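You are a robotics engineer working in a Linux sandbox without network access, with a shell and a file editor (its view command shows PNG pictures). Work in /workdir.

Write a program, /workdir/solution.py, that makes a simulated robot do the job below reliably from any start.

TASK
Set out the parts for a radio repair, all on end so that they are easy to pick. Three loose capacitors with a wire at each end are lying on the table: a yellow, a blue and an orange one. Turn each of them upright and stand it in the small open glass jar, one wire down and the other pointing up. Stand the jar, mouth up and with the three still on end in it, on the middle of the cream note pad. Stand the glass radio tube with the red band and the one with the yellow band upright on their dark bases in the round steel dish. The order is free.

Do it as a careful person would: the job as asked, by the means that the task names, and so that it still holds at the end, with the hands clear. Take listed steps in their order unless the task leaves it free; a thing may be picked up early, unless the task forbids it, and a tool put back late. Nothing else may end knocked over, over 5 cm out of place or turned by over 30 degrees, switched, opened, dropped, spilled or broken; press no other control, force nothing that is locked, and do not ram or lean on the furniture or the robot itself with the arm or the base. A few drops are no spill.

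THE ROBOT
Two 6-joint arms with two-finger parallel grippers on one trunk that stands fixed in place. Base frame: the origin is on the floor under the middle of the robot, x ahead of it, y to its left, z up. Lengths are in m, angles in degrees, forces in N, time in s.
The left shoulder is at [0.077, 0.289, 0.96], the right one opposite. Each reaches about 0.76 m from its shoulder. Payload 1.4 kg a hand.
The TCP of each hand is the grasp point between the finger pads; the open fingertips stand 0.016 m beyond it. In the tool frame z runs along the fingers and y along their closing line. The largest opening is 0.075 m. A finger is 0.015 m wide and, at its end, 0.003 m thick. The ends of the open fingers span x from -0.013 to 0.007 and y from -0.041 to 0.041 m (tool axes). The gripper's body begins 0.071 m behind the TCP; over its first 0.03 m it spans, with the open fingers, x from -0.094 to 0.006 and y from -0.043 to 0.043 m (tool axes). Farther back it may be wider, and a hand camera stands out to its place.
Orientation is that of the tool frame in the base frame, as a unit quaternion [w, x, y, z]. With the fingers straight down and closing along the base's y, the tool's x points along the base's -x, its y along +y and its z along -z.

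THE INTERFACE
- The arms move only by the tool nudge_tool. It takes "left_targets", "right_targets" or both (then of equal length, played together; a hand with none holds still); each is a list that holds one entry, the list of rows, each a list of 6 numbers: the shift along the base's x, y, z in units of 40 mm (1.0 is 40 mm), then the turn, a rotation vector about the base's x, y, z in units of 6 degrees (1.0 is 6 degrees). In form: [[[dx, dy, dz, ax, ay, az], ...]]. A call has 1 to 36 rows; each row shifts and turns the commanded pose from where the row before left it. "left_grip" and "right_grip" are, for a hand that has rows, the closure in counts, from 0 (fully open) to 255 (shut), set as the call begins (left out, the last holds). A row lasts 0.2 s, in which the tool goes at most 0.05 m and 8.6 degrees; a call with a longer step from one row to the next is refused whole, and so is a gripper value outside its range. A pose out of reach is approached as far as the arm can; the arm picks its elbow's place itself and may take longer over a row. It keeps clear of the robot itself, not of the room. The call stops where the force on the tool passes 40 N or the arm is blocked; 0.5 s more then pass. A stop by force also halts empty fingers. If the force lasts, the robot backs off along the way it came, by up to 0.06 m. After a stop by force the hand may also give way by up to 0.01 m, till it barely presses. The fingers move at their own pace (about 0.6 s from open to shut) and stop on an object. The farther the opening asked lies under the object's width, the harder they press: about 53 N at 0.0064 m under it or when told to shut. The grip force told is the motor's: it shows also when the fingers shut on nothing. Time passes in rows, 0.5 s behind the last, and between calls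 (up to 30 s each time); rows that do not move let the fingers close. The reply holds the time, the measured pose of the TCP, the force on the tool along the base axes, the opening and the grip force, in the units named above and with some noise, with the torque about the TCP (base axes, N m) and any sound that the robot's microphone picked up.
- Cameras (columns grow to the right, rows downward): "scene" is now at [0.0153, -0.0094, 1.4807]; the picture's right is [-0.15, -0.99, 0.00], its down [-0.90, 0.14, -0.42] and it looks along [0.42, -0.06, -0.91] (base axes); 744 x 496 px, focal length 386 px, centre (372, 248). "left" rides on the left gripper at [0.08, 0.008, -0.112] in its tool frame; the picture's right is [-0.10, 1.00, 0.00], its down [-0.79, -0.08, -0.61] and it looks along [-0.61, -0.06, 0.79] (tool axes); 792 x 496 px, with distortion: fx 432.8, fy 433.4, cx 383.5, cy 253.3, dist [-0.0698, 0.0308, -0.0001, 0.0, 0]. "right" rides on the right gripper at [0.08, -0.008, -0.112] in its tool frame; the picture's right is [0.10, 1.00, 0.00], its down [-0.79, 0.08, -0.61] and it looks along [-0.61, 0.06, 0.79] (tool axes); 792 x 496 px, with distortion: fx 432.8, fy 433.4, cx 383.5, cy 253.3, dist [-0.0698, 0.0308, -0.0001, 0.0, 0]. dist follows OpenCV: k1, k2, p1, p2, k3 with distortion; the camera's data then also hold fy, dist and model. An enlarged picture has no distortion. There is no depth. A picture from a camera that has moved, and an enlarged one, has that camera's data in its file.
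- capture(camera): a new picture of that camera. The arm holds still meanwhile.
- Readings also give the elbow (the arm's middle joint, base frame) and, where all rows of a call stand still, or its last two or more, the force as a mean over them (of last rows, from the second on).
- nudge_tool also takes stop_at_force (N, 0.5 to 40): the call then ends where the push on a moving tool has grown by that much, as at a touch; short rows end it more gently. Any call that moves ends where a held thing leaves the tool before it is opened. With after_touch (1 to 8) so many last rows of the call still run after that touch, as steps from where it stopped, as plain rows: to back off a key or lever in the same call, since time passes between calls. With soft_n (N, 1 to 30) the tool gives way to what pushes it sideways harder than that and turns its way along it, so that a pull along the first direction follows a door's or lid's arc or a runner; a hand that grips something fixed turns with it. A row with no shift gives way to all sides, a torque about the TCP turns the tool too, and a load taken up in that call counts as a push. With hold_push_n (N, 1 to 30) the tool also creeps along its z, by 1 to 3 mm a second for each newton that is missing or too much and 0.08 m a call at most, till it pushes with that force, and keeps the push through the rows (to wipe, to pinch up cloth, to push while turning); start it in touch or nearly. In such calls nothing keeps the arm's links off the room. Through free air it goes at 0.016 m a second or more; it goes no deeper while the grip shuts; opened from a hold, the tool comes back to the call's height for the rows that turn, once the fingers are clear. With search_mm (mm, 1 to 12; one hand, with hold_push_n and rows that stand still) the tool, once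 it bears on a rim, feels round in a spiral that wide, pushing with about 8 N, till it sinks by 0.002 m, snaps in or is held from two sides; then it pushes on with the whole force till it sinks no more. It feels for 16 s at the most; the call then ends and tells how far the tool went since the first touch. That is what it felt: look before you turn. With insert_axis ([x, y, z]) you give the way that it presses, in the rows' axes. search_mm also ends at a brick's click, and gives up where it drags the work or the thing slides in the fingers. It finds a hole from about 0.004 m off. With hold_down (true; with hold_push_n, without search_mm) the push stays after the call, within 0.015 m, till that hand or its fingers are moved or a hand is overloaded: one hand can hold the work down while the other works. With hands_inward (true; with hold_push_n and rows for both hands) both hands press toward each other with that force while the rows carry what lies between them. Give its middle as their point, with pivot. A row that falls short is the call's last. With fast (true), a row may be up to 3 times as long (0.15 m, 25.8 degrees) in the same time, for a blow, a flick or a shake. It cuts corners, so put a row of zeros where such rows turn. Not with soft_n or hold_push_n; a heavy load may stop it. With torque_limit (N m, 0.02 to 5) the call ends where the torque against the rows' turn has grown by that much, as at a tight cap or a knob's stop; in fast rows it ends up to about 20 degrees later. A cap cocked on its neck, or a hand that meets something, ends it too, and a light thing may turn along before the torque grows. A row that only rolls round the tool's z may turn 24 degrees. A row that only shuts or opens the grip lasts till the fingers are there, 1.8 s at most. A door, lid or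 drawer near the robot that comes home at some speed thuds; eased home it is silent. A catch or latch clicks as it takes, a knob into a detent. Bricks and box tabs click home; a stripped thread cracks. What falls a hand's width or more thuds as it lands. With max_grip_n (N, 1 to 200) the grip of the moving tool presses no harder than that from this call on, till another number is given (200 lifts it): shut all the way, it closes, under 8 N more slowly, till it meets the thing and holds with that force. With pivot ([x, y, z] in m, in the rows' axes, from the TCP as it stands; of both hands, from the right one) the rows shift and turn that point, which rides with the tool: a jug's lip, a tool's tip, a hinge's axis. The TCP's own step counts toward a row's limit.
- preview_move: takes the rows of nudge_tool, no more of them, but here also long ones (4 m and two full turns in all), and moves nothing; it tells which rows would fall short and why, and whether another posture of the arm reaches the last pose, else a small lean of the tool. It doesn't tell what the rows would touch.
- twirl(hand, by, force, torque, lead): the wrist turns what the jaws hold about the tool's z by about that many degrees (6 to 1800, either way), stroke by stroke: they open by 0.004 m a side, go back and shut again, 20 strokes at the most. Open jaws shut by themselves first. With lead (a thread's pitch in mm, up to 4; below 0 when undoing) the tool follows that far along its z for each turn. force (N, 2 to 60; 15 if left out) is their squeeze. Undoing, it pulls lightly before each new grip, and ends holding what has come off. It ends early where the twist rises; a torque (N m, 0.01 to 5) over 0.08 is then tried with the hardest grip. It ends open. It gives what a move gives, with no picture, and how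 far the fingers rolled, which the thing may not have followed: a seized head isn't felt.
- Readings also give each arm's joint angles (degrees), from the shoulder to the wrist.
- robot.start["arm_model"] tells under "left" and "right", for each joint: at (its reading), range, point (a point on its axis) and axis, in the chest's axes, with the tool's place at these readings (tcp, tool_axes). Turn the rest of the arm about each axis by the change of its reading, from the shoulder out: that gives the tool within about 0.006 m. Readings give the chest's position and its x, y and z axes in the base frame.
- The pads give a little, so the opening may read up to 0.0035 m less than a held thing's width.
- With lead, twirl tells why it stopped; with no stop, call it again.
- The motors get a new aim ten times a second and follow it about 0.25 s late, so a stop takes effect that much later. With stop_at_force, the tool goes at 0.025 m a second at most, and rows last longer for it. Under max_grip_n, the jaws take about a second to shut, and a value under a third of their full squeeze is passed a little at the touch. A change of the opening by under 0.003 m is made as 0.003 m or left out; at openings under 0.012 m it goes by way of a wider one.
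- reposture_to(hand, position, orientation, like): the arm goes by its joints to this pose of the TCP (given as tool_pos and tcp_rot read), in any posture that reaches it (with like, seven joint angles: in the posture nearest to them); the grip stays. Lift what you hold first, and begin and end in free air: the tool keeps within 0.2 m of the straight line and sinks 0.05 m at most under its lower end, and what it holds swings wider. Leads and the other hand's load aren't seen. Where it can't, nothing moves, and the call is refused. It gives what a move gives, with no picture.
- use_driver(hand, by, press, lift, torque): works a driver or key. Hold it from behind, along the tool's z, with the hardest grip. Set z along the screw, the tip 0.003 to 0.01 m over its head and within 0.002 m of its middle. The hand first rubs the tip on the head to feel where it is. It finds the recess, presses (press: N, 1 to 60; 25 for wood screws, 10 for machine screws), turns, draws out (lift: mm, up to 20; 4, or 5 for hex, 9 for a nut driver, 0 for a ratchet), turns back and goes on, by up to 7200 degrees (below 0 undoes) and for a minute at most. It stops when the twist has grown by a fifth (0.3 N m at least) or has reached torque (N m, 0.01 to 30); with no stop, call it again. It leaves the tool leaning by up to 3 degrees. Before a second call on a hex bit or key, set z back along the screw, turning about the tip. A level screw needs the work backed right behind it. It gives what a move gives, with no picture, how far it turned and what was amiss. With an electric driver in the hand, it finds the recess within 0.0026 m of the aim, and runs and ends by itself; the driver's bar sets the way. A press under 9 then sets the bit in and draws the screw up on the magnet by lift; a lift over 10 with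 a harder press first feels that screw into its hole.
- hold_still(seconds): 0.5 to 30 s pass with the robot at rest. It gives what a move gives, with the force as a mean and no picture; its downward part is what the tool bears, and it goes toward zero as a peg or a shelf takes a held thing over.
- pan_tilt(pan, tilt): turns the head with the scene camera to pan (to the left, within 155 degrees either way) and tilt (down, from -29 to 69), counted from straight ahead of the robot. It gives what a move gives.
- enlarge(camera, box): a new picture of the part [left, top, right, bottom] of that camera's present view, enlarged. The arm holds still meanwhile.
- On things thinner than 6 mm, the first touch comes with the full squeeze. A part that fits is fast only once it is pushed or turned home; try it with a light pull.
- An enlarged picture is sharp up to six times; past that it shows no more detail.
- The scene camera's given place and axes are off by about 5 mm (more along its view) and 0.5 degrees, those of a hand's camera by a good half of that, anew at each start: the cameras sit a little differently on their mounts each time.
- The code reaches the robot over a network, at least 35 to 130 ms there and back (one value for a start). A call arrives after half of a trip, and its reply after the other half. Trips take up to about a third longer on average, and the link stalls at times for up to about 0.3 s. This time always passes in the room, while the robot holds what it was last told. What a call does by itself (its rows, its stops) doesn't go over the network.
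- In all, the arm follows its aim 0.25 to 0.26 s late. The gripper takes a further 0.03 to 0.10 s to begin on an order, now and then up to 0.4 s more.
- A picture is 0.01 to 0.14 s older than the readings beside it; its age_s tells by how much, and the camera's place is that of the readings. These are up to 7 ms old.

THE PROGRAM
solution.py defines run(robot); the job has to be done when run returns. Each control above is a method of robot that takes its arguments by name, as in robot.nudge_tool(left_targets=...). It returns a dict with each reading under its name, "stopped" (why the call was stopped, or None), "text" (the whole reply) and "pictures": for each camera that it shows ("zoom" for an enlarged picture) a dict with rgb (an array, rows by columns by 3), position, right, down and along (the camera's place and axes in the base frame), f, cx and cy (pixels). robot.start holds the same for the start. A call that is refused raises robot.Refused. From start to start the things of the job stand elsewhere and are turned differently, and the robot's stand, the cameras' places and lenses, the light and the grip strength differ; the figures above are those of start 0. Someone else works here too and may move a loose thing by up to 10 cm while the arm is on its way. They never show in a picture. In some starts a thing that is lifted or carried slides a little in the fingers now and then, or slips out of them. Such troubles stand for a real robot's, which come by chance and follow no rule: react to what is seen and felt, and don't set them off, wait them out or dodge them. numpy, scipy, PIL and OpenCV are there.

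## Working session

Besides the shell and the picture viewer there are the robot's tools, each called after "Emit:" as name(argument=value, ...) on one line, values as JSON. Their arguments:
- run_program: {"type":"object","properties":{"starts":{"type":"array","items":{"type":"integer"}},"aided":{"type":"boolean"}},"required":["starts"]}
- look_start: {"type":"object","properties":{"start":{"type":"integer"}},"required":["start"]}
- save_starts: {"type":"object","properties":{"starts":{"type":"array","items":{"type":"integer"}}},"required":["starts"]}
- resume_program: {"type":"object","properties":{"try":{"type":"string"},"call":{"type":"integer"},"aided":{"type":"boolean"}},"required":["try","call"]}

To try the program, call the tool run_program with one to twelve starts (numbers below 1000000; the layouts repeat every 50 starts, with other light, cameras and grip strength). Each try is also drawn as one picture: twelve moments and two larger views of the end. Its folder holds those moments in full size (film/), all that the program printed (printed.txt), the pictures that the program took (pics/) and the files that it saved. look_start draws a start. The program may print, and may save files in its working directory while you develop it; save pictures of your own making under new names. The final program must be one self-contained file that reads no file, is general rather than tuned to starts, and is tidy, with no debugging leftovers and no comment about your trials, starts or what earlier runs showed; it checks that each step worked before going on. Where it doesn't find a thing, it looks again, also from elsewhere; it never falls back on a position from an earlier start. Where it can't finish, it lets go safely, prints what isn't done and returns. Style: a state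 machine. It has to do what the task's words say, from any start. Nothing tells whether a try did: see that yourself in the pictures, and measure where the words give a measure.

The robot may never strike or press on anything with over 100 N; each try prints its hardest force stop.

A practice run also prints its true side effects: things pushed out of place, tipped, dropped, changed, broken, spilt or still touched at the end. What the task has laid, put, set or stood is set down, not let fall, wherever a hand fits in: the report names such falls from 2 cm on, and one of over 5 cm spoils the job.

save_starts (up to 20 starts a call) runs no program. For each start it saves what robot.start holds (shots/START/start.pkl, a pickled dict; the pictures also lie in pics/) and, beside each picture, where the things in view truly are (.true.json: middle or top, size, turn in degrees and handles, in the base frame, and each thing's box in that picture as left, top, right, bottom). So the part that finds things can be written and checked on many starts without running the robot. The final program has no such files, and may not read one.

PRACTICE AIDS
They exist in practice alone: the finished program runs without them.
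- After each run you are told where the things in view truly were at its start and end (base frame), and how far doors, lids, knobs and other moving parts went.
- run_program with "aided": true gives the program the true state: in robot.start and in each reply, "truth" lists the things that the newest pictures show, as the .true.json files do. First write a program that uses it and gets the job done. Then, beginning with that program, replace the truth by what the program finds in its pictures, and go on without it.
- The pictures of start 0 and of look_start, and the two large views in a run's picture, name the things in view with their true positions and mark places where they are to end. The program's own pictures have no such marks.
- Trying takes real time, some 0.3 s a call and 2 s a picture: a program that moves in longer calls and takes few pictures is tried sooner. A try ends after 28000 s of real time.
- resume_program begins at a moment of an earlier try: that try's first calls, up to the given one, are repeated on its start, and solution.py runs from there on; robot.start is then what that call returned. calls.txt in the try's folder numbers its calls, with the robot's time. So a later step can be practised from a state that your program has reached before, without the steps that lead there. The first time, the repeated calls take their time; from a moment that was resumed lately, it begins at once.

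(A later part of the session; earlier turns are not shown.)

```bash
cd /workdir && sed -n 1620,1900p solution.py
```

```text
                for drop in drops:
                    score = min(clear / (12 * MM), 1.0) + ease - drop / (9 * MM) - failures
                    raised = tool.shifted(slot.axis * drop)
                    yield index, gap, Placing(raised, OVER_JAR - drop, score, jar, slot.axis, to_rim)

    def in_jar(self, side, thing, held):
        """The way in that keeps best clear of those that are in, and leaves room for those to come."""
        bench, azimuths = self.bench, np.arange(0, 360, 20) * DEG
        ways = list(self._ways_into_jar(side, thing, held, azimuths))
        if not ways:
            return None
        slots, rim_gaps, placings = zip(*ways)
        slots = np.array(slots)
        to_thing = [(placing.tool @ held).inverse() for placing in placings]
        shifts, turns = np.array([pose.p for pose in to_thing]), np.array([pose.R.T for pose in to_thing])
        fingers = [held.inverse().apply(on_finger(FINGER, sign, thing.width + MM)) for sign in (-1, 1)]
        swept = [Convex(np.vstack([points, points + UP * OVER_JAR])) for points in fingers]
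        body, jar = thing.body.points, bench.pose(bench.jar)

        def scores(cloud):
            local = cloud[cloud[:, 2] > jar.p[2] + 28 * MM] @ turns + shifts[:, None]
            girth = np.interp(local[..., 2], body[:, 2].min() - [6 * MM, 0.0], [0.0, thing.width / 2])
            gaps = np.min([flat_distance(local, 0) - girth] + [solid.distance(local) for solid in swept], axis=0)
            gaps = np.minimum(gaps.min(axis=1, initial=FAR), rim_gaps)
            return [placing.score for placing in placings] + gaps / (2 * MM)

        inmates = bench.riders(bench.jar)
        now = scores(np.vstack([np.zeros((0, 3))] + [bench.cloud(other) for other in inmates]))
        later = np.full(len(azimuths), now.max())
        if len(inmates) < 2:
            beside = np.array([np.minimum(now, scores(leaning(thing, jar, azimuth).apply(thing.surface)))
                               for azimuth in azimuths])
            later = beside.max(axis=1)
            if not inmates:
                last = np.minimum(beside[:, None], beside[None]).max(axis=2)
                later = np.minimum(beside, last[:, slots]).max(axis=1)
            later = (np.roll(later, 1) + later + np.roll(later, -1)) / 3
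        best = np.argmax(np.minimum(now, later[slots]) + 0.5 * (now + later[slots]))
        return replace(placings[best], score=now[best])

    def at_goal(self, side, thing, held):
        return {"capacitor": self.in_jar, "tube": self.in_dish, "jar": self.on_pad}[thing.kind](side, thing, held)

    def can_finish(self, side, thing, held):
        if thing.kind == "capacitor":
            return any(self._ways_into_jar(side, thing, held, np.arange(0, 360, 90) * DEG))
        return self.at_goal(side, thing, held) is not None

    def goal_of(self, thing):
        return {"capacitor": self.bench.jar, "tube": self.bench.dish, "jar": self.bench.pad}[thing.kind]

    def finisher(self, thing):
        """The arm that stands nearer to where the thing is to go."""
        return "left" if self.bench.pose(self.goal_of(thing)).p[1] > 0 else "right"

    def on_free_spot(self, side, thing, held):
        """A free place on the bench from which the finishing arm can take the thing well."""
        finisher = self.finisher(thing)
        shoulder = self.bench.chains[finisher].points[0]
        rows, columns = np.nonzero(self.bench.room[::15, ::15] > 45 * MM)
        places = on_map(15 * rows, 15 * columns)
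        known = np.vstack([self.bench.cloud(other) for other in self.bench.on_bench() if other is not thing])
        space = cKDTree(known[:, :2]).query(places[:, :2])[0]
        costs = (np.abs(flat_distance(places, shoulder) - 0.42) / 0.1 - np.minimum(space, 0.1) / 0.05
                 + np.maximum(flat_distance(places, self.bench.chains[side].points[0]) - 0.45, 0) / 0.1)
        costs[(space < 45 * MM) | (flat_distance(places, shoulder) > 0.56)] = np.inf
        spots = []
        for index in np.argsort(costs)[:60:4]:
            place, cost = places[index], costs[index] + 2
            if np.isinf(cost) or self.bench.floor(place):
                continue
            outward = self.bearing(finisher, place)
            if thing.kind != "capacitor":
                spots.append((place, UP, cost))
            if thing.kind == "capacitor" or abs(held.axis[2]) < 0.75:
                for off in range(-180, 180, 30):
                    askew = min(abs(off), 180 - abs(off)) if thing.kind == "capacitor" else 100 + 2 * abs(off)
                    spots.append((place + UP * thing.width / 2, -level(outward + off * DEG), cost + askew / 100))
        return self._set_down(side, thing, held, spots) if spots else None

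    def _detour(self, thing, least):
        """The best grasp, of those that score over `least`, by which to bring a thing to a free spot."""
        pose, kinds = self.bench.pose(thing), {}
        for side in SIDES:
            for score, grasp in self.grasps(side, thing, any_way=True):
                if score > least:
                    kinds.setdefault((side, grasp.tilt, np.cos(grasp.heading) > 0), (score, grasp))
        rated = []
        for score, grasp in kinds.values():
            placing = self.on_free_spot(grasp.side, thing, grasp.in_hand(grasp.tool_pose(pose), pose))
            if placing:
                rated.append((2 * score + placing.score, grasp))
        return max(rated, key=lambda pair: pair[0], default=(None, None))[1]

    def choose_grasp(self, thing):
        """A grasp, or None, and whether it brings the thing to its goal or only to a better place."""
        pose, finisher = self.bench.pose(thing), self.finisher(thing)
        top, direct = -np.inf, None
        for side in sorted(SIDES, key=lambda side: side != finisher):
            tried = set()
            for score, grasp in self.grasps(side, thing):
                if score > top and grasp.tilt not in tried:
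                    tried.add(grasp.tilt)
                    if self.can_finish(side, thing, grasp.in_hand(grasp.tool_pose(pose), pose)):
                        top, direct = score, grasp
            if top > 0.6:
                return direct, True
        detour = self._detour(thing, top + 0.5)
        return (detour, False) if detour else (direct, True)

    # -- paths

    def vantage(self, side, choices):
        """A pose over all things from which the hand's camera sees a place: the first choice in reach."""
        for place, heading, tilt, lean in choices:
            axes = hand_axes(heading, tilt, lean)
            tool = Pose(place + axes[:, 0] * 25 * MM, axes)
            tool = backed(tool, (OVER_ALL - lowest(tool, hand_corners(OPEN))) / -tool.axis[2] + MM)
            if self.room(side, tool) > 2 * DEG and tool.p[0] > 0.2:
                return tool
        return None

    def beside(self, side, hover):
        """A pose near a hover from which the fingers do not hide what stands under the hover."""
        back = -hover.axis * [1, 1, 0]
        for lift, way in itertools.product((40 * MM, 15 * MM), (back, np.cross(back, UP), np.cross(UP, back))):
            pose = hover.shifted(way * 88 * MM + UP * lift)
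            if self.room(side, pose) > 0:
                return pose
        return hover

    def climb(self, side, q):
        """Postures that lift the tool by steps: straight up, drawn in, or else by the shoulder alone."""
        chain, path = self.bench.chains[side], [q]
        for _ in range(20):
            pose, least = self.world.tool(side, Posture(path[-1])), min(chain.room(path[-1]), 0.0)
            inward = -level(self.bearing(side, pose.p))
            steps = (self.world.joints_for(side, pose.shifted((UP + inward * pull) * 15 * MM))
                     for pull in (0.0, 0.5, 1.0))
            path.append(next((q for q in steps if q is not None and chain.room(q) >= least),
                             path[-1] + np.eye(6)[1] * chain.signs[1] * 2 * DEG))
        return path

    def _crossings(self, side, first, last):
        """The ways between two postures that the arm can go: straight, and by its joints."""
        chain = self.bench.chains[side]
        start, end = (self.world.tool(side, Posture(q)) for q in (first, last))
        straight = [self.world.joints_for(side, spot) for spot in start.line_to(end, 15 * MM, 5 * DEG)]
        swung = list(np.linspace(first, last, 2 + int(np.abs(last - first).max() / (3 * DEG)))[1:])
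        least = min(chain.room(first), chain.room(last), 0.0) - 2 * DEG
        return [path for path in (straight, swung) if all(q is not None and chain.room(q) > least for q in path)]

    def path(self, arm, goal, high=False):
        """Joint angles to a pose: up, across and down, as low as is clear, or over all things."""
        side = arm.side
        thing = next((thing for thing in self.bench.things if thing.holder == side), None)
        cloud = self.cloud(without=[self.bench.pad])
        corners = hand_corners(arm.width)

        def pose_at(q):
            return self.world.tool(side, Posture(q))

        def clearance(pose):
            gaps = [hand_clearance(pose, arm.width, cloud), lowest(pose, corners) - TABLE]
            if thing:
                held = pose @ self.world.pose(thing)
                gaps += [thing_clearance(thing, held, cloud), lowest(held, thing.surface) - TABLE]
            return min(gaps)

        def is_clear(path, margin, floor=0.0):
            return all(clearance(pose) > margin and lowest(pose, corners) > floor for pose in map(pose_at, path))

        end = self.world.joints_for(side, goal)
        if end is None:
            raise Setback(f"the {side} arm cannot reach that far")
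        climbs = [self.climb(side, q) for q in (arm.q, end)]
        heights = [np.array([pose_at(q).p[2] for q in climb]) for climb in climbs]
        at_ends = min(clearance(arm.pose), clearance(goal), 12 * MM) - 2 * MM
        for height in min(heights[0][0], heights[1][0]) + np.arange(-5 * MM, 0.3, 15 * MM):
            up, down = (climb[:1 + np.count_nonzero(levels < height)] for climb, levels in zip(climbs, heights))
            if not is_clear(down, at_ends):
                break
            short = np.linalg.norm(pose_at(down[-1]).p - pose_at(up[-1]).p) < 0.15
            for across in self._crossings(side, up[-1], down[-1]):
                if is_clear(across, at_ends if short else 12 * MM, (OVER_ALL - 5 * MM) * high):
                    return up[1:] + across + down[-2::-1]
        raise Setback(f"no clear path for the {side} arm")

    def part_over(self, arm, path, thing):
        """The first part of a path, as far as the hand stays higher than a thing."""
        top, corners = self.bench.cloud(thing)[:, 2].max() + 6 * MM, hand_corners(arm.width)
        return list(itertools.takewhile(
            lambda q: lowest(self.world.tool(arm.side, Posture(q)), corners) > top, path))


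# ---------------------------------------------------------------- the job

class Job:
    """The state machine. Each state is a method that returns the next state, or None at the end.

    prepare -> survey -> calibrate -> survey -> choose -> approach -> descend -> take -> grip
    -> carry -> set_down or insert -> release -> survey -> choose -> ... -> finish

    A survey that misses a thing leads to search. A failure in any state leads to recover, and
    from there to withdraw (the hand is empty), or to look_anew or put_back (it holds the thing).
    A thing that a survey finds out of its place, or caught high in the jar, is taken up again.
    """

    PARKED = np.array([0.24, 0.5, 1.0])
    ASIDE = np.array([0.42, 0.55, 0.92])
    HEAD = {"pan": 0, "tilt": 57}
    TRIAL_VIEWS = [(0, 10, 0), (60, 25, 0), (115, -40, 0), (0, 0, 15), (-60, 25, 0), (-115, -40, 0)]
    GRIP_FORCE = {"capacitor": 20, "tube": 20, "jar": 25}
    MOST_TRIES, MOST_SEARCHES, MOST_SETBACKS = 8, 4, 30

    def __init__(self, robot):
        self.robot = robot
        self.bench = Bench(robot)
        self.world = self.bench.world
        self.planner = Planner(self.bench)
        self.arms = {side: Arm(robot, side, self.bench.chains[side], self.world) for side in SIDES}
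        self.tries = {thing: 0 for thing in self.bench.things}
        self.calibrations = self.searches = self.setbacks = self.failed_placings = 0
        self.calibrated = self.direct = False
        self.arm = self.thing = self.grasp = self.taken_at = self.held_width = self.placing = self.target = None

    def run(self):
        state = self.prepare
        while state:
            try:
                state = state()
            except Exception as failure:
                print(f"Setback: {failure}.")
                self.setbacks += 1
                state = self.recover if self.setbacks < self.MOST_SETBACKS + 5 else self.finish

    # -- what the states share

    def travel(self, arm, goal, step=FAST, high=False):
        arm.follow(self.planner.path(arm, goal, high), step)

    def park(self, arm):
        sign = SIDES[arm.side]
        pose = Pose(self.PARKED * [1, sign, 1], hand_axes(40 * DEG * sign))
        if np.linalg.norm(arm.pose.p - pose.p) > 0.05:
            self.arm = arm
            self.travel(arm, pose, high=True)

    def lift(self):
        if self.arm and self.arm.pose.p[2] < self.PARKED[2]:
            self.arm.follow(self.planner.climb(self.arm.side, self.arm.q)[1:4], CAREFUL)

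    def draw_out(self):
        """Lifts an upright capacitor along its own axis until its lower wire is over the jar."""
        arm, thing = self.arm, self.thing
        held = arm.pose @ self.bench.pose(thing)
        sunk = TABLE + OVER_JAR - lowest(held, thing.surface)
        if thing.kind == "capacitor" and held.axis[2] > 0.85 and sunk > 0:
            arm.line_to(arm.pose.shifted(held.axis * sunk), CAREFUL / 2)

    def expect(self, *things, glimpses=()):
        """Takes a picture with the working hand, which must show the things where they should be.

        The `glimpses` may be out of sight, but they must not be seen to be gone.
        """
        found, missed = self.bench.look(self.arm, things + glimpses)
        for thing in things + glimpses:
            if thing in missed or thing in things and thing not in found:
                raise Setback(f"the {thing.name} is not seen where it should be")

    def is_done(self, thing):
        bench, goal = self.bench, self.planner.goal_of(thing)
        if not (bench.stands(thing) and bench.stands(goal)):
            return False
        if thing.kind == "capacitor":
            return bench.in_jar(thing) and not bench.hangs(bench.pose(thing))
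        reach = 12 * MM if thing.kind == "jar" else 46 * MM
        return bench.pose(thing).axis[2] > 0.95 and flat_distance(bench.pose(thing).p, bench.pose(goal).p) < reach

    def undone(self):
        bench = self.bench
```

```bash
cd /workdir && sed -n 1900,2200p solution.py
```

```text
        bench = self.bench
        order = bench.tubes + [bench.jar] + sorted(bench.capacitors, key=lambda thing: -thing.width)
        return [thing for thing in order if not self.is_done(thing)]

    def plan_placing(self):
        """Chooses where the held thing goes; the target is kept relative to what it is put on."""
        bench, planner, side, thing = self.bench, self.planner, self.arm.side, self.thing
        self.placing = planner.at_goal(side, thing, bench.pose(thing)) if self.direct else None
        self.placing = self.placing or planner.on_free_spot(side, thing, bench.pose(thing))
        if self.placing is None:
            raise Setback(f"there is no way to set the {thing.name} down")
        self.target = (self.placing.tool @ bench.pose(thing)).shifted(-self.anchor())

    def reach(self):
        """The tool pose that takes the thing, by the newest estimates."""
        return self.grasp.tool_pose(self.bench.pose(self.thing))

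    def anchor(self):
        return self.bench.pose(self.placing.base).p if self.placing.base else np.zeros(3)

    def aim(self, above=0.0):
        """The tool pose that holds the thing so far above its target, by the newest estimates."""
        target = self.target.shifted(self.anchor() + self.placing.way * above)
        return target @ self.bench.pose(self.thing).inverse()

    # -- looking

    def prepare(self):
        self.robot.pan_tilt(**self.HEAD)
        return self.survey

    def survey(self):
        self.thing = None
        for arm in self.arms.values():
            self.park(arm)
        changed = self.bench.survey()
        self.planner.failed_grasps = [grasp for grasp in self.planner.failed_grasps if grasp.thing not in changed]
        if not self.calibrated:
            self.calibrated = self.calibrations > (1 if changed else 0)
            if not self.calibrated:
                return self.calibrate
        if self.bench.lost() and self.searches < self.MOST_SEARCHES:
            return self.search
        return self.choose

    def calibrate(self):
        """Each hand looks at the things from several sides, which shows the errors of its arm."""
        bench, planner = self.bench, self.planner
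        self.calibrations += 1
        middle = np.mean([bench.pose(thing).p for thing in bench.on_bench()] + [(0.45, 0.0, TABLE)], axis=0)
        for side, arm in self.arms.items():
            self.arm = arm
            self.world.forget_arm(side)
            bearing = planner.bearing(side, middle + [0, 0.1 * SIDES[side], 0])
            places = [np.r_[arm.chain.points[0][:2], TABLE] + level(bearing) * reach
                      for reach in (0.42, 0.38, 0.34, 0.3)]
            for count, (off, tilt, lean) in enumerate(self.TRIAL_VIEWS):
                pose = planner.vantage(side, [(place, bearing + off * DEG, tilt * DEG, lean * DEG)
                                              for place in places])
                if pose is not None:
                    self.travel(arm, pose, high=True)
                    bench.look(arm, fingertips=count < 3)
            self.park(arm)
        return self.survey

    def search(self):
        """Looks for what the head camera does not find, with the hand cameras and from several places."""
        bench, planner = self.bench, self.planner
        self.searches += 1
        places = [bench.pose(thing).p for thing in (bench.jar, bench.dish) if thing.frame is not None]
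        places += [np.array([x, y, TABLE]) for y in (0.4, 0.15, -0.15, -0.4) for x in (0.38, 0.52)]
        for place in places:
            self.arm = arm = self.arms["left" if place[1] > 0 else "right"]
            heading = planner.bearing(arm.side, place) + (0, 60, -60, 30)[self.searches % 4] * DEG
            pose = planner.vantage(arm.side, [(place - level(heading) * back, heading, tilt * DEG, 0.0)
                                              for back in (0.0, 0.05) for tilt in (0, 15, 30)])
            if pose is None:
                continue
            for other in self.arms.values():
                if other is not arm:
                    self.park(other)
            arm.open_to(OPEN)
            self.travel(arm, pose, high=True)
            sighting = bench.hand_view(arm)
            sighting.match(bench.on_bench())
            bench.search(sighting, bench.lost())
            if not bench.lost():
                self.park(arm)
                return self.choose
        return self.survey

    def choose(self):
        """Takes up the first thing that is not done; one that has failed often waits for the others."""
        bench = self.bench
        if self.setbacks >= self.MOST_SETBACKS:
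            return self.finish
        for thing in sorted(self.undone(), key=lambda thing: self.tries[thing] // 3):
            goal = self.planner.goal_of(thing)
            if self.tries[thing] >= self.MOST_TRIES or thing in bench.lost() or not bench.stands(goal):
                continue
            self.grasp, self.direct = self.planner.choose_grasp(thing)
            if self.grasp:
                self.tries[thing] += 1
                self.thing, self.arm = thing, self.arms[self.grasp.side]
                return self.approach
        return self.finish

    # -- moving a thing

    def approach(self):
        arm, grasp, thing = self.arm, self.grasp, self.thing
        arm.open_to(grasp.opening)
        tool = self.reach()
        heading, bearing = heading_of(-tool.R[:, 0]), self.planner.bearing(arm.side, tool.p)
        vantage = self.planner.vantage(arm.side, [(tool.p, heading, grasp.tilt, grasp.lean)] + [
            (tool.p, way, tilt * DEG, 0.0) for way in (heading, bearing) for tilt in (15, 30, 45)])
        if vantage is not None:
            self.travel(arm, vantage, high=True)
            self.expect(thing)
        return self.survey if self.is_done(thing) else self.descend

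    def descend(self):
        """Comes down before the thing, with one more look while the hand is still higher than it."""
        arm, thing = self.arm, self.thing
        path = self.planner.path(arm, backed(self.reach(), BACK))
        over = self.planner.part_over(arm, path, thing)
        if 0 < len(over) < len(path):
            arm.follow(over, 1.5 * CAREFUL)
            self.expect(thing)
        self.travel(arm, backed(self.reach(), BACK), 1.5 * CAREFUL)
        self.expect(thing)
        return self.take

    def take(self):
        arm, thing = self.arm, self.thing
        arm.settle_at(backed(self.reach(), BACK), within=4 * MM)
        if self.grasp.lying and thing.kind != "jar":
            arm.line_to(self.reach().shifted(UP * 10 * MM), CAREFUL)
            self.expect(thing)
            arm.settle_at(self.reach().shifted(UP * 6 * MM), GENTLE)
            arm.touch_down(self.reach())
        else:
            arm.line_to(self.reach(), CAREFUL)
            self.expect(thing)
            arm.settle_at(self.reach(), GENTLE, within=2.5 * MM)
        return self.grip

    def grip(self):
        """Shuts the fingers; where a fingertip catches on the bench, once more a little higher."""
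        arm, thing = self.arm, self.thing
        for higher in (False, True):
            if higher:
                arm.line_to(arm.pose.shifted(UP * 2 * MM), GENTLE)
            self.taken_at = arm.pose
            arm.grip(self.GRIP_FORCE[thing.kind])
            if arm.width < thing.width + 3 * MM:
                break
        if not -5 * MM < arm.width - thing.width < 3 * MM:
            raise Setback(f"the fingers did not close on the {thing.name}")
        held = self.grasp.in_hand(self.taken_at, self.bench.pose(thing))
        for rider in self.bench.riders(thing):
            rider.frame = None
        self.world.put(thing, held, np.r_[MM, 0.5 * MM, MM, DEG, DEG, DEG], holder=arm.side)
        self.held_width, self.failed_placings, self.planner.blocked_ways = arm.width, 0, []
        self.draw_out()
        arm.line_to(arm.pose.shifted(UP * 25 * MM), CAREFUL)
        self.expect(thing)
        return self.carry

    def carry(self):
        """Brings the thing over its place, and looks whether that is still where it was.

        The pale note pad can be burnt out in a hand's picture, so a new look of the head will do for it.
        """
        self.plan_placing()
        hover, base = self.aim(self.placing.rise), self.placing.base
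        if base is self.bench.jar:
            hover = self.planner.beside(self.arm.side, hover)
        self.travel(self.arm, hover, 1.5 * CAREFUL)
        trusted = base is None or base is self.bench.pad and self.failed_placings > 0
        self.expect(self.thing, *([] if trusted else [base]))
        if base is not self.bench.jar:
            return self.set_down
        self.bench.look_into_jar(self.arm)
        return self.insert

    def set_down(self):
        arm, thing = self.arm, self.thing
        arm.settle_at(self.aim(self.placing.rise), within=4 * MM)
        arm.line_to(self.aim(10 * MM), CAREFUL)
        self.expect(thing)
        arm.settle_at(self.aim(6 * MM), GENTLE, within=5 * MM)
        arm.touch_down(self.aim())
        if arm.pose.p[2] - self.aim().p[2] > (6 + self.failed_placings) * MM:
            raise Setback(f"the {thing.name} came down on something")
        return self.release

    def insert(self):
        """Lowers a capacitor into the jar along its own axis, in short steps."""
        arm, thing, bench = self.arm, self.thing, self.bench
        self.plan_placing()
        if self.placing.base is not bench.jar:
            return self.carry
        self.travel(arm, self.aim(self.placing.rise), CAREFUL)
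        self.expect(thing, glimpses=(bench.jar,))
        arm.settle_at(self.aim(self.placing.rise - 4 * MM), GENTLE)
        for above, within in MM * np.array([(48, 5), (37, 5), (26, 5), (16, 5), (8, 5), (0.5, 1.8)]):
            arrived = arm.feel_to(self.aim(above), within)
            if not (arrived or above < 20 * MM and self.ease_past_rim(above, within)):
                self.planner.blocked_ways.append(self.placing)
                raise Setback(f"the {thing.name} met something on its way into the jar")
            if 10 * MM < above < 30 * MM:
                self.expect(thing, glimpses=(bench.jar,))
        arm.line_to(self.aim().shifted(self.placing.to_rim), GENTLE)
        return self.release

    def ease_past_rim(self, above, within):
        """Lifts a capacitor's body off the jar's rim and lowers it nearer to the middle."""
        self.target = self.target.shifted(-level(heading_of(self.placing.way)) * 4 * MM)
        self.arm.line_to(self.aim(above + 14 * MM), GENTLE)
        self.arm.settle_at(self.aim(above + 12 * MM), GENTLE)
        return self.arm.feel_to(self.aim(above), within)

    def release(self):
        arm, thing, bench = self.arm, self.thing, self.bench
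        pose = arm.pose @ bench.pose(thing)
        arm.open_to(min(OPEN, thing.width + RELEASE_GAPE[thing.kind]))
        if self.placing.base is not bench.jar:
            bench.rest(thing, bench.settled(thing, pose), 2 * MM)
            arm.line_to(backed(arm.pose, BACK), CAREFUL)
            bench.look(arm)
            return self.survey
        bench.rest(thing, leaning(thing, bench.pose(bench.jar), heading_of(pose.axis)))
        arm.line_to(arm.pose.shifted(self.placing.way * 58 * MM), CAREFUL / 2)
        self.travel(arm, self.planner.beside(arm.side, arm.pose.shifted(-UP * 25 * MM)))
        bench.look_into_jar(arm)
        return self.survey

    # -- when something goes wrong

    def recover(self):
        thing = self.thing
        if thing is None:
            self.lift()
            return self.survey
        if not thing.holder:
            self.planner.failed_grasps.append(self.grasp)
            return self.withdraw
        self.arm.grip(self.GRIP_FORCE[thing.kind])
        if self.arm.width < thing.width / 3:
            thing.holder = thing.frame = None
            return self.withdraw
        if abs(self.arm.width - self.held_width) > 3 * MM:
            self.taken_at = None
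            return self.put_back
        self.failed_placings += 1
        self.direct &= self.failed_placings < 4
        return self.look_anew if self.failed_placings < 6 and self.setbacks < self.MOST_SETBACKS else self.put_back

    def withdraw(self):
        """Frees the empty hand from whatever is between its fingers."""
        arm, thing, self.thing = self.arm, self.thing, None
        if arm.width < self.grasp.opening - 5 * MM:
            arm.open_to(min(self.grasp.opening, max(arm.width, thing.width) + RELEASE_GAPE[thing.kind]))
        arm.line_to(backed(arm.pose, 15 * MM).shifted(UP * 25 * MM), CAREFUL)
        return self.survey

    def look_anew(self):
        """Carries the held thing aside, so that the head camera sees where it is to go."""
        arm, bench, sign = self.arm, self.bench, SIDES[self.arm.side]
        self.draw_out()
        aside = Pose(self.ASIDE * [1, sign, 1], hand_axes(30 * DEG * sign, self.grasp.tilt))
        self.travel(arm, aside, 1.5 * CAREFUL)
        bench.survey(arms_away=False)
        self.direct &= bench.stands(self.planner.goal_of(self.thing))
        return self.carry

    def put_back(self):
        """Lowers the held thing by feel where it was taken or, failing that, where the hand is."""
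        arm, taken_at, self.taken_at = self.arm, self.taken_at, None
        if taken_at:
            self.travel(arm, taken_at.shifted(UP * 25 * MM), 1.5 * CAREFUL)
        with suppress(Setback):
            arm.touch_down(arm.pose, reach=arm.pose.p[2] - TABLE + 15 * MM)
        self.thing.holder = self.thing.frame = None
        return self.withdraw

    def finish(self):
        for thing in self.undone():
            print(f"Not done: the {thing.name} is not in its place.")


def run(robot):
    Job(robot).run()
```

```bash
cd /workdir && sed -i 's/TRIAL_VIEWS/CALIBRATION_VIEWS/' src/*.py && cat src/*.py > solution.py && awk 'length>115' solution.py; python3 -c "import ast;ast.parse(open('solution.py').read())" && cp solution.py keep/solution_041.py && md5sum solution.py
```

```text
ebb6c69b6b5406651a4cf6cca915ef34  solution.py
```

Emit:
run_program(starts=[30,31,32,33,34,35,36,37,38,39])

```text
start 30: the program ran to its end; ended at 457 s after 221 calls; force stops 0; side effects: none; picture: runs/041_start30/film.png
truly, at the start (base frame, m): electrolytic capacitor middle [0.394, 0.032, 0.766], turned 180.0 degrees; nut jar top [0.561, 0.075, 0.764], turned -47.0 degrees; dipped film capacitor middle [0.432, -0.079, 0.767], turned 62.0 degrees; polyester capacitor middle [0.476, 0.137, 0.765], turned 122.0 degrees; small glass jar middle [0.561, 0.075, 0.786], turned -47.0 degrees; stock list pad middle [0.439, 0.301, 0.762], turned 157.0 degrees; six-volt radio tube middle [0.593, -0.057, 0.802], turned -134.0 degrees; dish top [0.418, -0.309, 0.774], turned -35.0 degrees; four-volt radio tube middle [0.544, -0.143, 0.807], turned 179.0 degrees; steel parts dish middle [0.418, -0.309, 0.781], turned -35.0 degrees; old paper capacitor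 middle [0.635, -0.185, 0.768], turned -80.0 degrees
truly, at the end (base frame, m): electrolytic capacitor middle [0.444, 0.294, 0.815], turned 3.0 degrees; nut jar top [0.438, 0.302, 0.768], turned -22.0 degrees; dipped film capacitor middle [0.441, 0.31, 0.814], turned 66.0 degrees; polyester capacitor middle [0.428, 0.298, 0.815], turned -171.0 degrees; small glass jar middle [0.438, 0.302, 0.79], turned -22.0 degrees; stock list pad middle [0.439, 0.301, 0.762], turned 157.0 degrees; six-volt radio tube middle [0.446, -0.307, 0.816], turned -158.0 degrees; dish top [0.418, -0.309, 0.774], turned -35.0 degrees; four-volt radio tube middle [0.403, -0.282, 0.821], turned 133.0 degrees; steel parts dish middle [0.418, -0.309, 0.781], turned -35.0 degrees; sponge middle [0.55, -0.49, 0.776]; unsealed disc pouch middle [0.51, -0.78, 0.764], turned -96.0 degrees
truly, parts that move: tester test key slides from 0 (shut) to 2 (open) mm: -0 at the start, -0 to -0 on the way, -0 at the end; tester range dial turns from 0 (shut) to 120 (open) degrees: 0 at the start, 0 to 0 on the way, 0 at the end; parts scale tare button slides from 0 (shut) to 2 (open) mm: -0 at the start, -0 to -0 on the way, -0 at the end; left sprung contact slides from 0 (shut) to 1 (open) mm: -0 at the start, -0 to -0 on the way, -0 at the end; right sprung contact slides from 0 (shut) to 1 (open) mm: -0 at the start, -0 to -0 on the way, -0 at the end

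start 31: the program ran to its end; ended at 435 s after 225 calls; force stops 0; side effects: none; picture: runs/041_start31/film.png
truly, at the start (base frame, m): electrolytic capacitor middle [0.463, 0.106, 0.766], turned -60.0 degrees; nut jar top [0.39, 0.015, 0.764], turned 56.0 degrees; dipped film capacitor middle [0.48, -0.095, 0.767], turned -89.0 degrees; polyester capacitor middle [0.575, 0.095, 0.765], turned -13.0 degrees; small glass jar middle [0.39, 0.015, 0.786], turned 56.0 degrees; stock list pad middle [0.455, 0.251, 0.762], turned -174.0 degrees; six-volt radio tube middle [0.532, -0.016, 0.802], turned -38.0 degrees; dish top [0.417, -0.319, 0.774], turned 179.0 degrees; four-volt radio tube middle [0.443, -0.212, 0.807], turned -110.0 degrees; steel parts dish middle [0.417, -0.319, 0.781], turned 179.0 degrees; old paper capacitor middle [0.635, -0.235, 0.768], turned -80.0 degrees; large carbon resistor middle [0.635, 0.0, 0.764], turned -82.0 degrees; jar lid middle [0.62, 0.3, 0.766], turned -90.0 degrees; film resistor middle [0.685, -0.035, 0.764], turned -102.0 degrees
truly, at the end (base frame, m): electrolytic capacitor middle [0.451, 0.259, 0.815], turned -63.0 degrees; nut jar top [0.455, 0.251, 0.768], turned 82.0 degrees; dipped film capacitor middle [0.465, 0.251, 0.815], turned -172.0 degrees; polyester capacitor middle [0.45, 0.242, 0.815], turned 51.0 degrees; small glass jar middle [0.455, 0.251, 0.79], turned 82.0 degrees; stock list pad middle [0.455, 0.251, 0.762], turned -174.0 degrees; six-volt radio tube middle [0.446, -0.32, 0.816], turned -68.0 degrees; dish top [0.417, -0.319, 0.774], turned 179.0 degrees; four-volt radio tube middle [0.409, -0.295, 0.821], turned -180.0 degrees; steel parts dish middle [0.417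, -0.319, 0.781], turned 179.0 degrees; sponge middle [0.55, -0.54, 0.776]
truly, parts that move: tester test key slides from 0 (shut) to 2 (open) mm: -0 at the start, -0 to -0 on the way, -0 at the end; tester range dial turns from 0 (shut) to 120 (open) degrees: 0 at the start, 0 to 0 on the way, 0 at the end; left sprung contact slides from 0 (shut) to 1 (open) mm: -0 at the start, -0 to -0 on the way, -0 at the end; parts scale tare button slides from 0 (shut) to 2 (open) mm: -0 at the start, -0 to -0 on the way, -0 at the end

start 32: the program ran to its end; ended at 438 s after 226 calls; force stops 0; side effects: none; picture: runs/041_start32/film.png
truly, at the start (base frame, m): electrolytic capacitor middle [0.416, 0.126, 0.766], turned -63.0 degrees; nut jar top [0.567, 0.061, 0.764], turned 92.0 degrees; dipped film capacitor middle [0.397, -0.073, 0.767], turned -92.0 degrees; polyester capacitor middle [0.55, 0.213, 0.765], turned 115.0 degrees; small glass jar middle [0.567, 0.061, 0.786], turned 92.0 degrees; stock list pad middle [0.445, 0.365, 0.762], turned 55.0 degrees; six-volt radio tube middle [0.467, -0.054, 0.802], turned 84.0 degrees; dish top [0.505, -0.252, 0.774], turned -2.0 degrees; four-volt radio tube middle [0.586, -0.08, 0.807], turned 96.0 degrees; steel parts dish middle [0.505, -0.252, 0.781], turned -2.0 degrees; old paper capacitor middle [0.635, -0.185, 0.768], turned -80.0 degrees; large carbon resistor middle [0.635, 0.05, 0.764], turned -82.0 degrees; film resistor middle [0.685, 0.015, 0.764], turned -102.0 degrees; jar lid middle [0.62, 0.35, 0.766], turned -90.0 degrees
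truly, at the end (base frame, m): electrolytic capacitor middle [0.454, 0.369, 0.815], turned -147.0 degrees; nut jar top [0.445, 0.365, 0.768], turned 135.0 degrees; dipped film capacitor middle [0.441, 0.356, 0.815], turned 57.0 degrees; polyester capacitor middle [0.438, 0.373, 0.815], turned 107.0 degrees; small glass jar middle [0.445, 0.365, 0.79], turned 135.0 degrees; stock list pad middle [0.445, 0.365, 0.762], turned 55.0 degrees; six-volt radio tube middle [0.534, -0.249, 0.816], turned 54.0 degrees; dish top [0.505, -0.252, 0.774], turned -2.0 degrees; four-volt radio tube middle [0.495, -0.277, 0.821], turned 105.0 degrees; sponge middle [0.55, -0.49, 0.776]; steel parts dish middle [0.505, -0.252, 0.781], turned -2.0 degrees
truly, parts that move: tester test key slides from 0 (shut) to 2 (open) mm: -0 at the start, -0 to -0 on the way, -0 at the end; tester range dial turns from 0 (shut) to 120 (open) degrees: 0 at the start, 0 to 0 on the way, 0 at the end; parts scale tare button slides from 0 (shut) to 2 (open) mm: -0 at the start, -0 to -0 on the way, -0 at the end; right sprung contact slides from 0 (shut) to 1 (open) mm: -0 at the start, -0 to -0 on the way, -0 at the end

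start 33: the program ran to its end; ended at 433 s after 226 calls; force stops 0; side effects: none; picture: runs/041_start33/film.png
truly, at the start (base frame, m): electrolytic capacitor middle [0.509, 0.117, 0.766], turned 35.0 degrees; nut jar top [0.519, 0.013, 0.764], turned -124.0 degrees; dipped film capacitor middle [0.439, 0.01, 0.767], turned -120.0 degrees; polyester capacitor middle [0.597, 0.08, 0.765], turned 88.0 degrees; small glass jar middle [0.519, 0.013, 0.786], turned -124.0 degrees; stock list pad middle [0.481, 0.241, 0.762], turned 103.0 degrees; six-volt radio tube middle [0.57, -0.071, 0.802], turned -33.0 degrees; dish top [0.446, -0.315, 0.774], turned -7.0 degrees; four-volt radio tube middle [0.479, -0.135, 0.807], turned -65.0 degrees; steel parts dish middle [0.446, -0.315, 0.781], turned -7.0 degrees; old paper capacitor middle [0.635, -0.235, 0.768], turned -80.0 degrees; large carbon resistor middle [0.635, 0.0, 0.764], turned -82.0 degrees; jar lid middle [0.62, 0.3, 0.766], turned -90.0 degrees; film resistor middle [0.685, -0.035, 0.764], turned -102.0 degrees
truly, at the end (base frame, m): electrolytic capacitor middle [0.473, 0.237, 0.814], turned 47.0 degrees; nut jar top [0.481, 0.242, 0.768], turned -106.0 degrees; dipped film capacitor middle [0.49, 0.239, 0.815], turned 169.0 degrees; polyester capacitor middle [0.478, 0.251, 0.815], turned 136.0 degrees; small glass jar middle [0.481, 0.242, 0.79], turned -106.0 degrees; stock list pad middle [0.481, 0.241, 0.762], turned 103.0 degrees; six-volt radio tube middle [0.474, -0.318, 0.816], turned -44.0 degrees; dish top [0.446, -0.315, 0.774], turned -7.0 degrees; four-volt radio tube middle [0.437, -0.289, 0.821], turned -116.0 degrees; steel parts dish middle [0.446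, -0.315, 0.781], turned -7.0 degrees; sponge middle [0.55, -0.54, 0.776]
truly, parts that move: tester test key slides from 0 (shut) to 2 (open) mm: -0 at the start, -0 to -0 on the way, -0 at the end; tester range dial turns from 0 (shut) to 120 (open) degrees: 0 at the start, 0 to 0 on the way, 0 at the end; left sprung contact slides from 0 (shut) to 1 (open) mm: -0 at the start, -0 to -0 on the way, -0 at the end; parts scale tare button slides from 0 (shut) to 2 (open) mm: -0 at the start, -0 to -0 on the way, -0 at the end

start 34: the program ran to its end; ended at 471 s after 233 calls; force stops 0; side effects: none; picture: runs/041_start34/film.png
truly, at the start (base frame, m): electrolytic capacitor middle [0.537, 0.072, 0.766], turned -25.0 degrees; nut jar top [0.629, 0.099, 0.764], turned -32.0 degrees; dipped film capacitor middle [0.41, -0.077, 0.767], turned 71.0 degrees; polyester capacitor middle [0.616, 0.195, 0.765], turned -9.0 degrees; small glass jar middle [0.629, 0.099, 0.786], turned -32.0 degrees; stock list pad middle [0.537, 0.38, 0.762], turned 171.0 degrees; six-volt radio tube middle [0.64, -0.003, 0.802], turned 39.0 degrees; dish top [0.57, -0.274, 0.774], turned 173.0 degrees; four-volt radio tube middle [0.612, -0.146, 0.807], turned 6.0 degrees; steel parts dish middle [0.57, -0.274, 0.781], turned 173.0 degrees; old paper capacitor middle [0.685, -0.185, 0.768], turned -80.0 degrees; large carbon resistor middle [0.685, 0.05, 0.764], turned -82.0 degrees
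truly, at the end (base frame, m): electrolytic capacitor middle [0.538, 0.372, 0.815], turned 134.0 degrees; nut jar top [0.539, 0.382, 0.768], turned 2.0 degrees; dipped film capacitor middle [0.546, 0.386, 0.814], turned 10.0 degrees; polyester capacitor middle [0.528, 0.381, 0.815], turned 44.0 degrees; small glass jar middle [0.539, 0.382, 0.79], turned 2.0 degrees; stock list pad middle [0.537, 0.38, 0.762], turned 171.0 degrees; six-volt radio tube middle [0.601, -0.271, 0.816], turned 12.0 degrees; dish top [0.57, -0.274, 0.774], turned 173.0 degrees; four-volt radio tube middle [0.555, -0.25, 0.821], turned -26.0 degrees; sponge middle [0.6, -0.49, 0.776]
truly, parts that move: tester test key slides from 0 (shut) to 2 (open) mm: -0 at the start, -0 to -0 on the way, -0 at the end; tester range dial turns from 0 (shut) to 120 (open) degrees: 0 at the start, 0 to 0 on the way, 0 at the end; parts scale tare button slides from 0 (shut) to 2 (open) mm: -0 at the start, -0 to -0 on the way, -0 at the end; right sprung contact slides from 0 (shut) to 1 (open) mm: -0 at the start, -0 to -0 on the way, -0 at the end; left sprung contact slides from 0 (shut) to 1 (open) mm: -0 at the start, -0 to -0 on the way, -0 at the end

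start 35: the program ran to its end; ended at 434 s after 223 calls; force stops 0; side effects: none; picture: runs/041_start35/film.png
truly, at the start (base frame, m): electrolytic capacitor middle [0.442, -0.002, 0.766], turned 63.0 degrees; nut jar top [0.592, -0.047, 0.764], turned -117.0 degrees; dipped film capacitor middle [0.501, -0.083, 0.767], turned -82.0 degrees; polyester capacitor middle [0.625, 0.107, 0.765], turned 17.0 degrees; small glass jar middle [0.592, -0.047, 0.786], turned -117.0 degrees; stock list pad middle [0.551, 0.386, 0.762], turned -4.0 degrees; six-volt radio tube middle [0.452, -0.148, 0.802], turned -39.0 degrees; dish top [0.483, -0.368, 0.774], turned -79.0 degrees; four-volt radio tube middle [0.596, -0.171, 0.807], turned 129.0 degrees; steel parts dish middle [0.483, -0.368, 0.781], turned -79.0 degrees; old paper capacitor middle [0.685, -0.235, 0.768], turned -80.0 degrees; large carbon resistor middle [0.685, 0.0, 0.764], turned -82.0 degrees; jar lid middle [0.67, 0.3, 0.766], turned -90.0 degrees
truly, at the end (base frame, m): electrolytic capacitor middle [0.556, 0.393, 0.815], turned 44.0 degrees; nut jar top [0.55, 0.384, 0.768], turned -68.0 degrees; dipped film capacitor middle [0.553, 0.376, 0.815], turned 127.0 degrees; polyester capacitor middle [0.539, 0.386, 0.814], turned -13.0 degrees; small glass jar middle [0.55, 0.384, 0.79], turned -68.0 degrees; stock list pad middle [0.551, 0.386, 0.762], turned -4.0 degrees; six-volt radio tube middle [0.515, -0.373, 0.816], turned -75.0 degrees; dish top [0.483, -0.368, 0.774], turned -79.0 degrees; four-volt radio tube middle [0.475, -0.344, 0.821], turned 85.0 degrees; steel parts dish middle [0.483, -0.368, 0.781], turned -79.0 degrees; sponge middle [0.6, -0.54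, 0.776]
truly, parts that move: tester test key slides from 0 (shut) to 2 (open) mm: -0 at the start, -0 to -0 on the way, -0 at the end; tester range dial turns from 0 (shut) to 120 (open) degrees: 0 at the start, 0 to 0 on the way, 0 at the end; parts scale tare button slides from 0 (shut) to 2 (open) mm: -0 at the start, -0 to -0 on the way, -0 at the end; left sprung contact slides from 0 (shut) to 1 (open) mm: -0 at the start, -0 to -0 on the way, -0 at the end; case lid turns from 0 (shut) to 150 (open) degrees: -0 at the start, -0 to -0 on the way, -0 at the end

start 36: the program ran to its end; ended at 414 s after 223 calls; force stops 0; side effects: none; picture: runs/041_start36/film.png
truly, at the start (base frame, m): electrolytic capacitor middle [0.454, 0.103, 0.766], turned -110.0 degrees; nut jar top [0.51, -0.017, 0.764], turned 6.0 degrees; dipped film capacitor middle [0.39, 0.01, 0.767], turned -11.0 degrees; polyester capacitor middle [0.555, 0.139, 0.765], turned 100.0 degrees; small glass jar middle [0.51, -0.017, 0.786], turned 6.0 degrees; stock list pad middle [0.405, 0.278, 0.762], turned -127.0 degrees; six-volt radio tube middle [0.475, -0.147, 0.802], turned 174.0 degrees; dish top [0.424, -0.379, 0.774], turned -81.0 degrees; steel parts dish middle [0.424, -0.379, 0.781], turned -81.0 degrees; old paper capacitor middle [0.635, -0.235, 0.768], turned -80.0 degrees; large carbon resistor middle [0.635, 0.0, 0.764], turned -82.0 degrees; jar lid middle [0.62, 0.3, 0.766], turned -90.0 degrees; film resistor middle [0.685, -0.035, 0.764], turned -102.0 degrees; tester test key middle [0.741, -0.234, 0.8], slid to -0.0 (shut 0.0, open 0.002); tester range dial middle [0.743, -0.284, 0.808], turned to 0.0 degrees (shut 0.0, open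 120.0); sponge middle [0.55, -0.54, 0.776]
truly, at the end (base frame, m): electrolytic capacitor middle [0.4, 0.279, 0.809], turned 50.0 degrees; nut jar top [0.407, 0.277, 0.768], turned 40.0 degrees; dipped film capacitor middle [0.411, 0.27, 0.811], turned 31.0 degrees; polyester capacitor middle [0.415, 0.285, 0.815], turned 53.0 degrees; small glass jar middle [0.407, 0.277, 0.79], turned 40.0 degrees; stock list pad middle [0.405, 0.278, 0.762], turned -127.0 degrees; six-volt radio tube middle [0.455, -0.386, 0.816], turned 139.0 degrees; dish top [0.424, -0.379, 0.774], turned -81.0 degrees; four-volt radio tube middle [0.406, -0.401, 0.821], turned 78.0 degrees; steel parts dish middle [0.424, -0.379, 0.781], turned -81.0 degrees; sponge middle [0.55, -0.54, 0.776]
truly, parts that move: tester test key slides from 0 (shut) to 2 (open) mm: -0 at the start, -0 to -0 on the way, -0 at the end; tester range dial turns from 0 (shut) to 120 (open) degrees: 0 at the start, 0 to 0 on the way, 0 at the end; parts scale tare button slides from 0 (shut) to 2 (open) mm: -0 at the start, -0 to -0 on the way, -0 at the end

start 37: the program ran to its end; ended at 435 s after 230 calls; force stops 0; side effects: none; picture: runs/041_start37/film.png
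truly, at the start (base frame, m): electrolytic capacitor middle [0.492, 0.038, 0.766], turned 22.0 degrees; nut jar top [0.572, -0.033, 0.764], turned -10.0 degrees; dipped film capacitor middle [0.49, -0.142, 0.767], turned -93.0 degrees; polyester capacitor middle [0.616, 0.142, 0.765], turned -99.0 degrees; small glass jar middle [0.572, -0.033, 0.786], turned -10.0 degrees; stock list pad middle [0.467, 0.156, 0.762], turned -44.0 degrees; six-volt radio tube middle [0.558, -0.14, 0.802], turned 149.0 degrees; four-volt radio tube middle [0.634, -0.225, 0.807], turned -144.0 degrees; steel parts dish middle [0.501, -0.345, 0.781], turned -8.0 degrees; large carbon resistor middle [0.685, 0.0, 0.764], turned -82.0 degrees; jar lid middle [0.67, 0.3, 0.766], turned -90.0 degrees
truly, at the end (base frame, m): electrolytic capacitor middle [0.473, 0.147, 0.815], turned 158.0 degrees; nut jar top [0.467, 0.155, 0.768], turned 6.0 degrees; dipped film capacitor middle [0.473, 0.161, 0.815], turned 166.0 degrees; polyester capacitor middle [0.456, 0.155, 0.813], turned 28.0 degrees; small glass jar middle [0.467, 0.155, 0.79], turned 6.0 degrees; stock list pad middle [0.467, 0.156, 0.762], turned -44.0 degrees; six-volt radio tube middle [0.53, -0.349, 0.816], turned 133.0 degrees; dish top [0.501, -0.345, 0.774], turned -8.0 degrees; four-volt radio tube middle [0.491, -0.32, 0.821], turned 179.0 degrees; steel parts dish middle [0.501, -0.345, 0.781], turned -8.0 degrees; sponge middle [0.6, -0.54, 0.776]
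truly, parts that move: tester test key slides from 0 (shut) to 2 (open) mm: -0 at the start, -0 to -0 on the way, -0 at the end; tester range dial turns from 0 (shut) to 120 (open) degrees: 0 at the start, 0 to 0 on the way, 0 at the end; parts scale tare button slides from 0 (shut) to 2 (open) mm: -0 at the start, -0 to -0 on the way, -0 at the end; right sprung contact slides from 0 (shut) to 1 (open) mm: -0 at the start, -0 to -0 on the way, -0 at the end; left sprung contact slides from 0 (shut) to 1 (open) mm: -0 at the start, -0 to -0 on the way, -0 at the end

start 38: the program ran to its end; ended at 474 s after 252 calls; force stops 0; side effects: none; picture: runs/041_start38/film.png
truly, at the start (base frame, m): electrolytic capacitor middle [0.44, 0.033, 0.766], turned 99.0 degrees; nut jar top [0.479, -0.085, 0.764], turned -131.0 degrees; dipped film capacitor middle [0.38, -0.105, 0.767], turned 58.0 degrees; polyester capacitor middle [0.571, 0.04, 0.765], turned 66.0 degrees; small glass jar middle [0.479, -0.085, 0.786], turned -131.0 degrees; stock list pad middle [0.476, 0.224, 0.762], turned -145.0 degrees; six-volt radio tube middle [0.455, -0.17, 0.802], turned -172.0 degrees; dish top [0.448, -0.369, 0.774], turned -50.0 degrees; four-volt radio tube middle [0.583, -0.171, 0.807], turned 134.0 degrees; steel parts dish middle [0.448, -0.369, 0.781], turned -50.0 degrees; old paper capacitor middle [0.635, -0.285, 0.768], turned -80.0 degrees; large carbon resistor middle [0.635, -0.05, 0.764], turned -82.0 degrees; jar lid middle [0.62, 0.25, 0.766], turned -90.0 degrees; film resistor middle [0.685, -0.085, 0.764], turned -102.0 degrees; tester test key middle [0.741, -0.284, 0.8], slid to -0.0 (shut 0.0, open 0.002)
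truly, at the end (base frame, m): electrolytic capacitor middle [0.47, 0.216, 0.814], turned -118.0 degrees; nut jar top [0.476, 0.224, 0.768], turned -103.0 degrees; dipped film capacitor middle [0.485, 0.225, 0.814], turned 11.0 degrees; polyester capacitor middle [0.469, 0.232, 0.815], turned -51.0 degrees; small glass jar middle [0.476, 0.224, 0.79], turned -103.0 degrees; stock list pad middle [0.476, 0.224, 0.762], turned -145.0 degrees; six-volt radio tube middle [0.478, -0.373, 0.816], turned 155.0 degrees; dish top [0.448, -0.369, 0.774], turned -50.0 degrees; four-volt radio tube middle [0.433, -0.393, 0.821], turned 134.0 degrees; steel parts dish middle [0.448, -0.369, 0.781], turned -50.0 degrees; sponge middle [0.55, -0.59, 0.776]
truly, parts that move: tester test key slides from 0 (shut) to 2 (open) mm: -0 at the start, -0 to -0 on the way, -0 at the end; tester range dial turns from 0 (shut) to 120 (open) degrees: 0 at the start, 0 to 0 on the way, 0 at the end; parts scale tare button slides from 0 (shut) to 2 (open) mm: -0 at the start, -0 to -0 on the way, -0 at the end; left sprung contact slides from 0 (shut) to 1 (open) mm: -0 at the start, -0 to -0 on the way, -0 at the end

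start 39: the program ran to its end; ended at 411 s after 221 calls; force stops 0; side effects: none; picture: runs/041_start39/film.png
truly, at the start (base frame, m): electrolytic capacitor middle [0.326, 0.047, 0.766], turned -47.0 degrees; nut jar top [0.523, 0.137, 0.764], turned 158.0 degrees; dipped film capacitor middle [0.397, -0.052, 0.767], turned -120.0 degrees; polyester capacitor middle [0.489, 0.039, 0.765], turned -152.0 degrees; small glass jar middle [0.523, 0.137, 0.786], turned 158.0 degrees; stock list pad middle [0.364, 0.298, 0.762], turned 178.0 degrees; six-volt radio tube middle [0.489, -0.102, 0.802], turned 12.0 degrees; dish top [0.378, -0.26, 0.774], turned 157.0 degrees; four-volt radio tube middle [0.511, -0.3, 0.807], turned -101.0 degrees; steel parts dish middle [0.378, -0.26, 0.781], turned 157.0 degrees; large carbon resistor middle [0.585, 0.05, 0.764], turned -82.0 degrees; old paper capacitor middle [0.585, -0.185, 0.768], turned -80.0 degrees; film resistor middle [0.635, 0.015, 0.764], turned -102.0 degrees; jar lid middle [0.57, 0.35, 0.766], turned -90.0 degrees; tester test key middle [0.691, -0.184, 0.8], slid to -0.0 (shut 0.0, open 0.002); sponge middle [0.5, -0.49, 0.776]
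truly, at the end (base frame, m): electrolytic capacitor middle [0.37, 0.307, 0.814], turned -118.0 degrees; nut jar top [0.363, 0.3, 0.768], turned 175.0 degrees; dipped film capacitor middle [0.362, 0.291, 0.815], turned 98.0 degrees; polyester capacitor middle [0.355, 0.306, 0.814], turned 141.0 degrees; small glass jar middle [0.363, 0.3, 0.79], turned 175.0 degrees; stock list pad middle [0.364, 0.298, 0.762], turned 178.0 degrees; six-volt radio tube middle [0.404, -0.255, 0.816], turned -12.0 degrees; dish top [0.378, -0.26, 0.774], turned 157.0 degrees; four-volt radio tube middle [0.359, -0.276, 0.821], turned -87.0 degrees; sponge middle [0.5, -0.49, 0.776]; steel parts dish middle [0.378, -0.26, 0.781], turned 157.0 degrees; unsealed disc pouch middle [0.46, -0.78, 0.764], turned -96.0 degrees; parts scale tare button middle [0.604, -0.46, 0.779], slid to -0.0 (shut 0.0, open 0.002); jar lid middle [0.57, 0.35, 0.766], turned -90.0 degrees
truly, parts that move: tester test key slides from 0 (shut) to 2 (open) mm: -0 at the start, -0 to -0 on the way, -0 at the end; parts scale tare button slides from 0 (shut) to 2 (open) mm: -0 at the start, -0 to -0 on the way, -0 at the end; tester range dial turns from 0 (shut) to 120 (open) degrees: 0 at the start, 0 to 0 on the way, 0 at the end; left sprung contact slides from 0 (shut) to 1 (open) mm: -0 at the start, -0 to -0 on the way, -0 at the end; right sprung contact slides from 0 (shut) to 1 (open) mm: -0 at the start, -0 to -0 on the way, -0 at the end
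```

```bash
cd /workdir && for d in runs/041_start3*; do echo "== $d: $(cat $d/printed.txt | tr '\n' '|')"; done; ls runs/041_start36 runs/041_start36/film; cat dev/mont.py
```

```text
== runs/041_start30: 
== runs/041_start31: 
== runs/041_start32: 
== runs/041_start33: 
== runs/041_start34: 
== runs/041_start35: 
== runs/041_start36: 
== runs/041_start37: 
== runs/041_start38: 
== runs/041_start39: 
runs/041_start36:
calls.txt
film
film.png
pics
printed.txt
solution.py

runs/041_start36/film:
00_0s.png
01_25s.png
02_55s.png
03_80s.png
04_103s.png
05_130s.png
06_158s.png
07_202s.png
08_244s.png
09_286s.png
10_363s.png
11_414s.png
import sys,cv2,numpy as np
# usage: mont.py cols scale files...
cols=int(sys.argv[1]); sc=float(sys.argv[2]); fs=sys.argv[3:]
ims=[cv2.imread(f) for f in fs]
ims=[cv2.resize(i,None,fx=sc,fy=sc,interpolation=cv2.INTER_AREA if sc<1 else cv2.INTER_CUBIC) for i in ims]
H=max(i.shape[0] for i in ims);W=max(i.shape[1] for i in ims)
rows=(len(ims)+cols-1)//cols
o=np.zeros((rows*H,cols*W,3),np.uint8)
for k,(i,f) in enumerate(zip(ims,fs)):
    cv2.putText(i,f.split('/')[-1][:-4],(4,14),0,.5,(255,0,255),1)
    o[k//cols*H:k//cols*H+i.shape[0],k%cols*W:k%cols*W+i.shape[1]]=i
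cv2.imwrite('/workdir/v.png',o)
```

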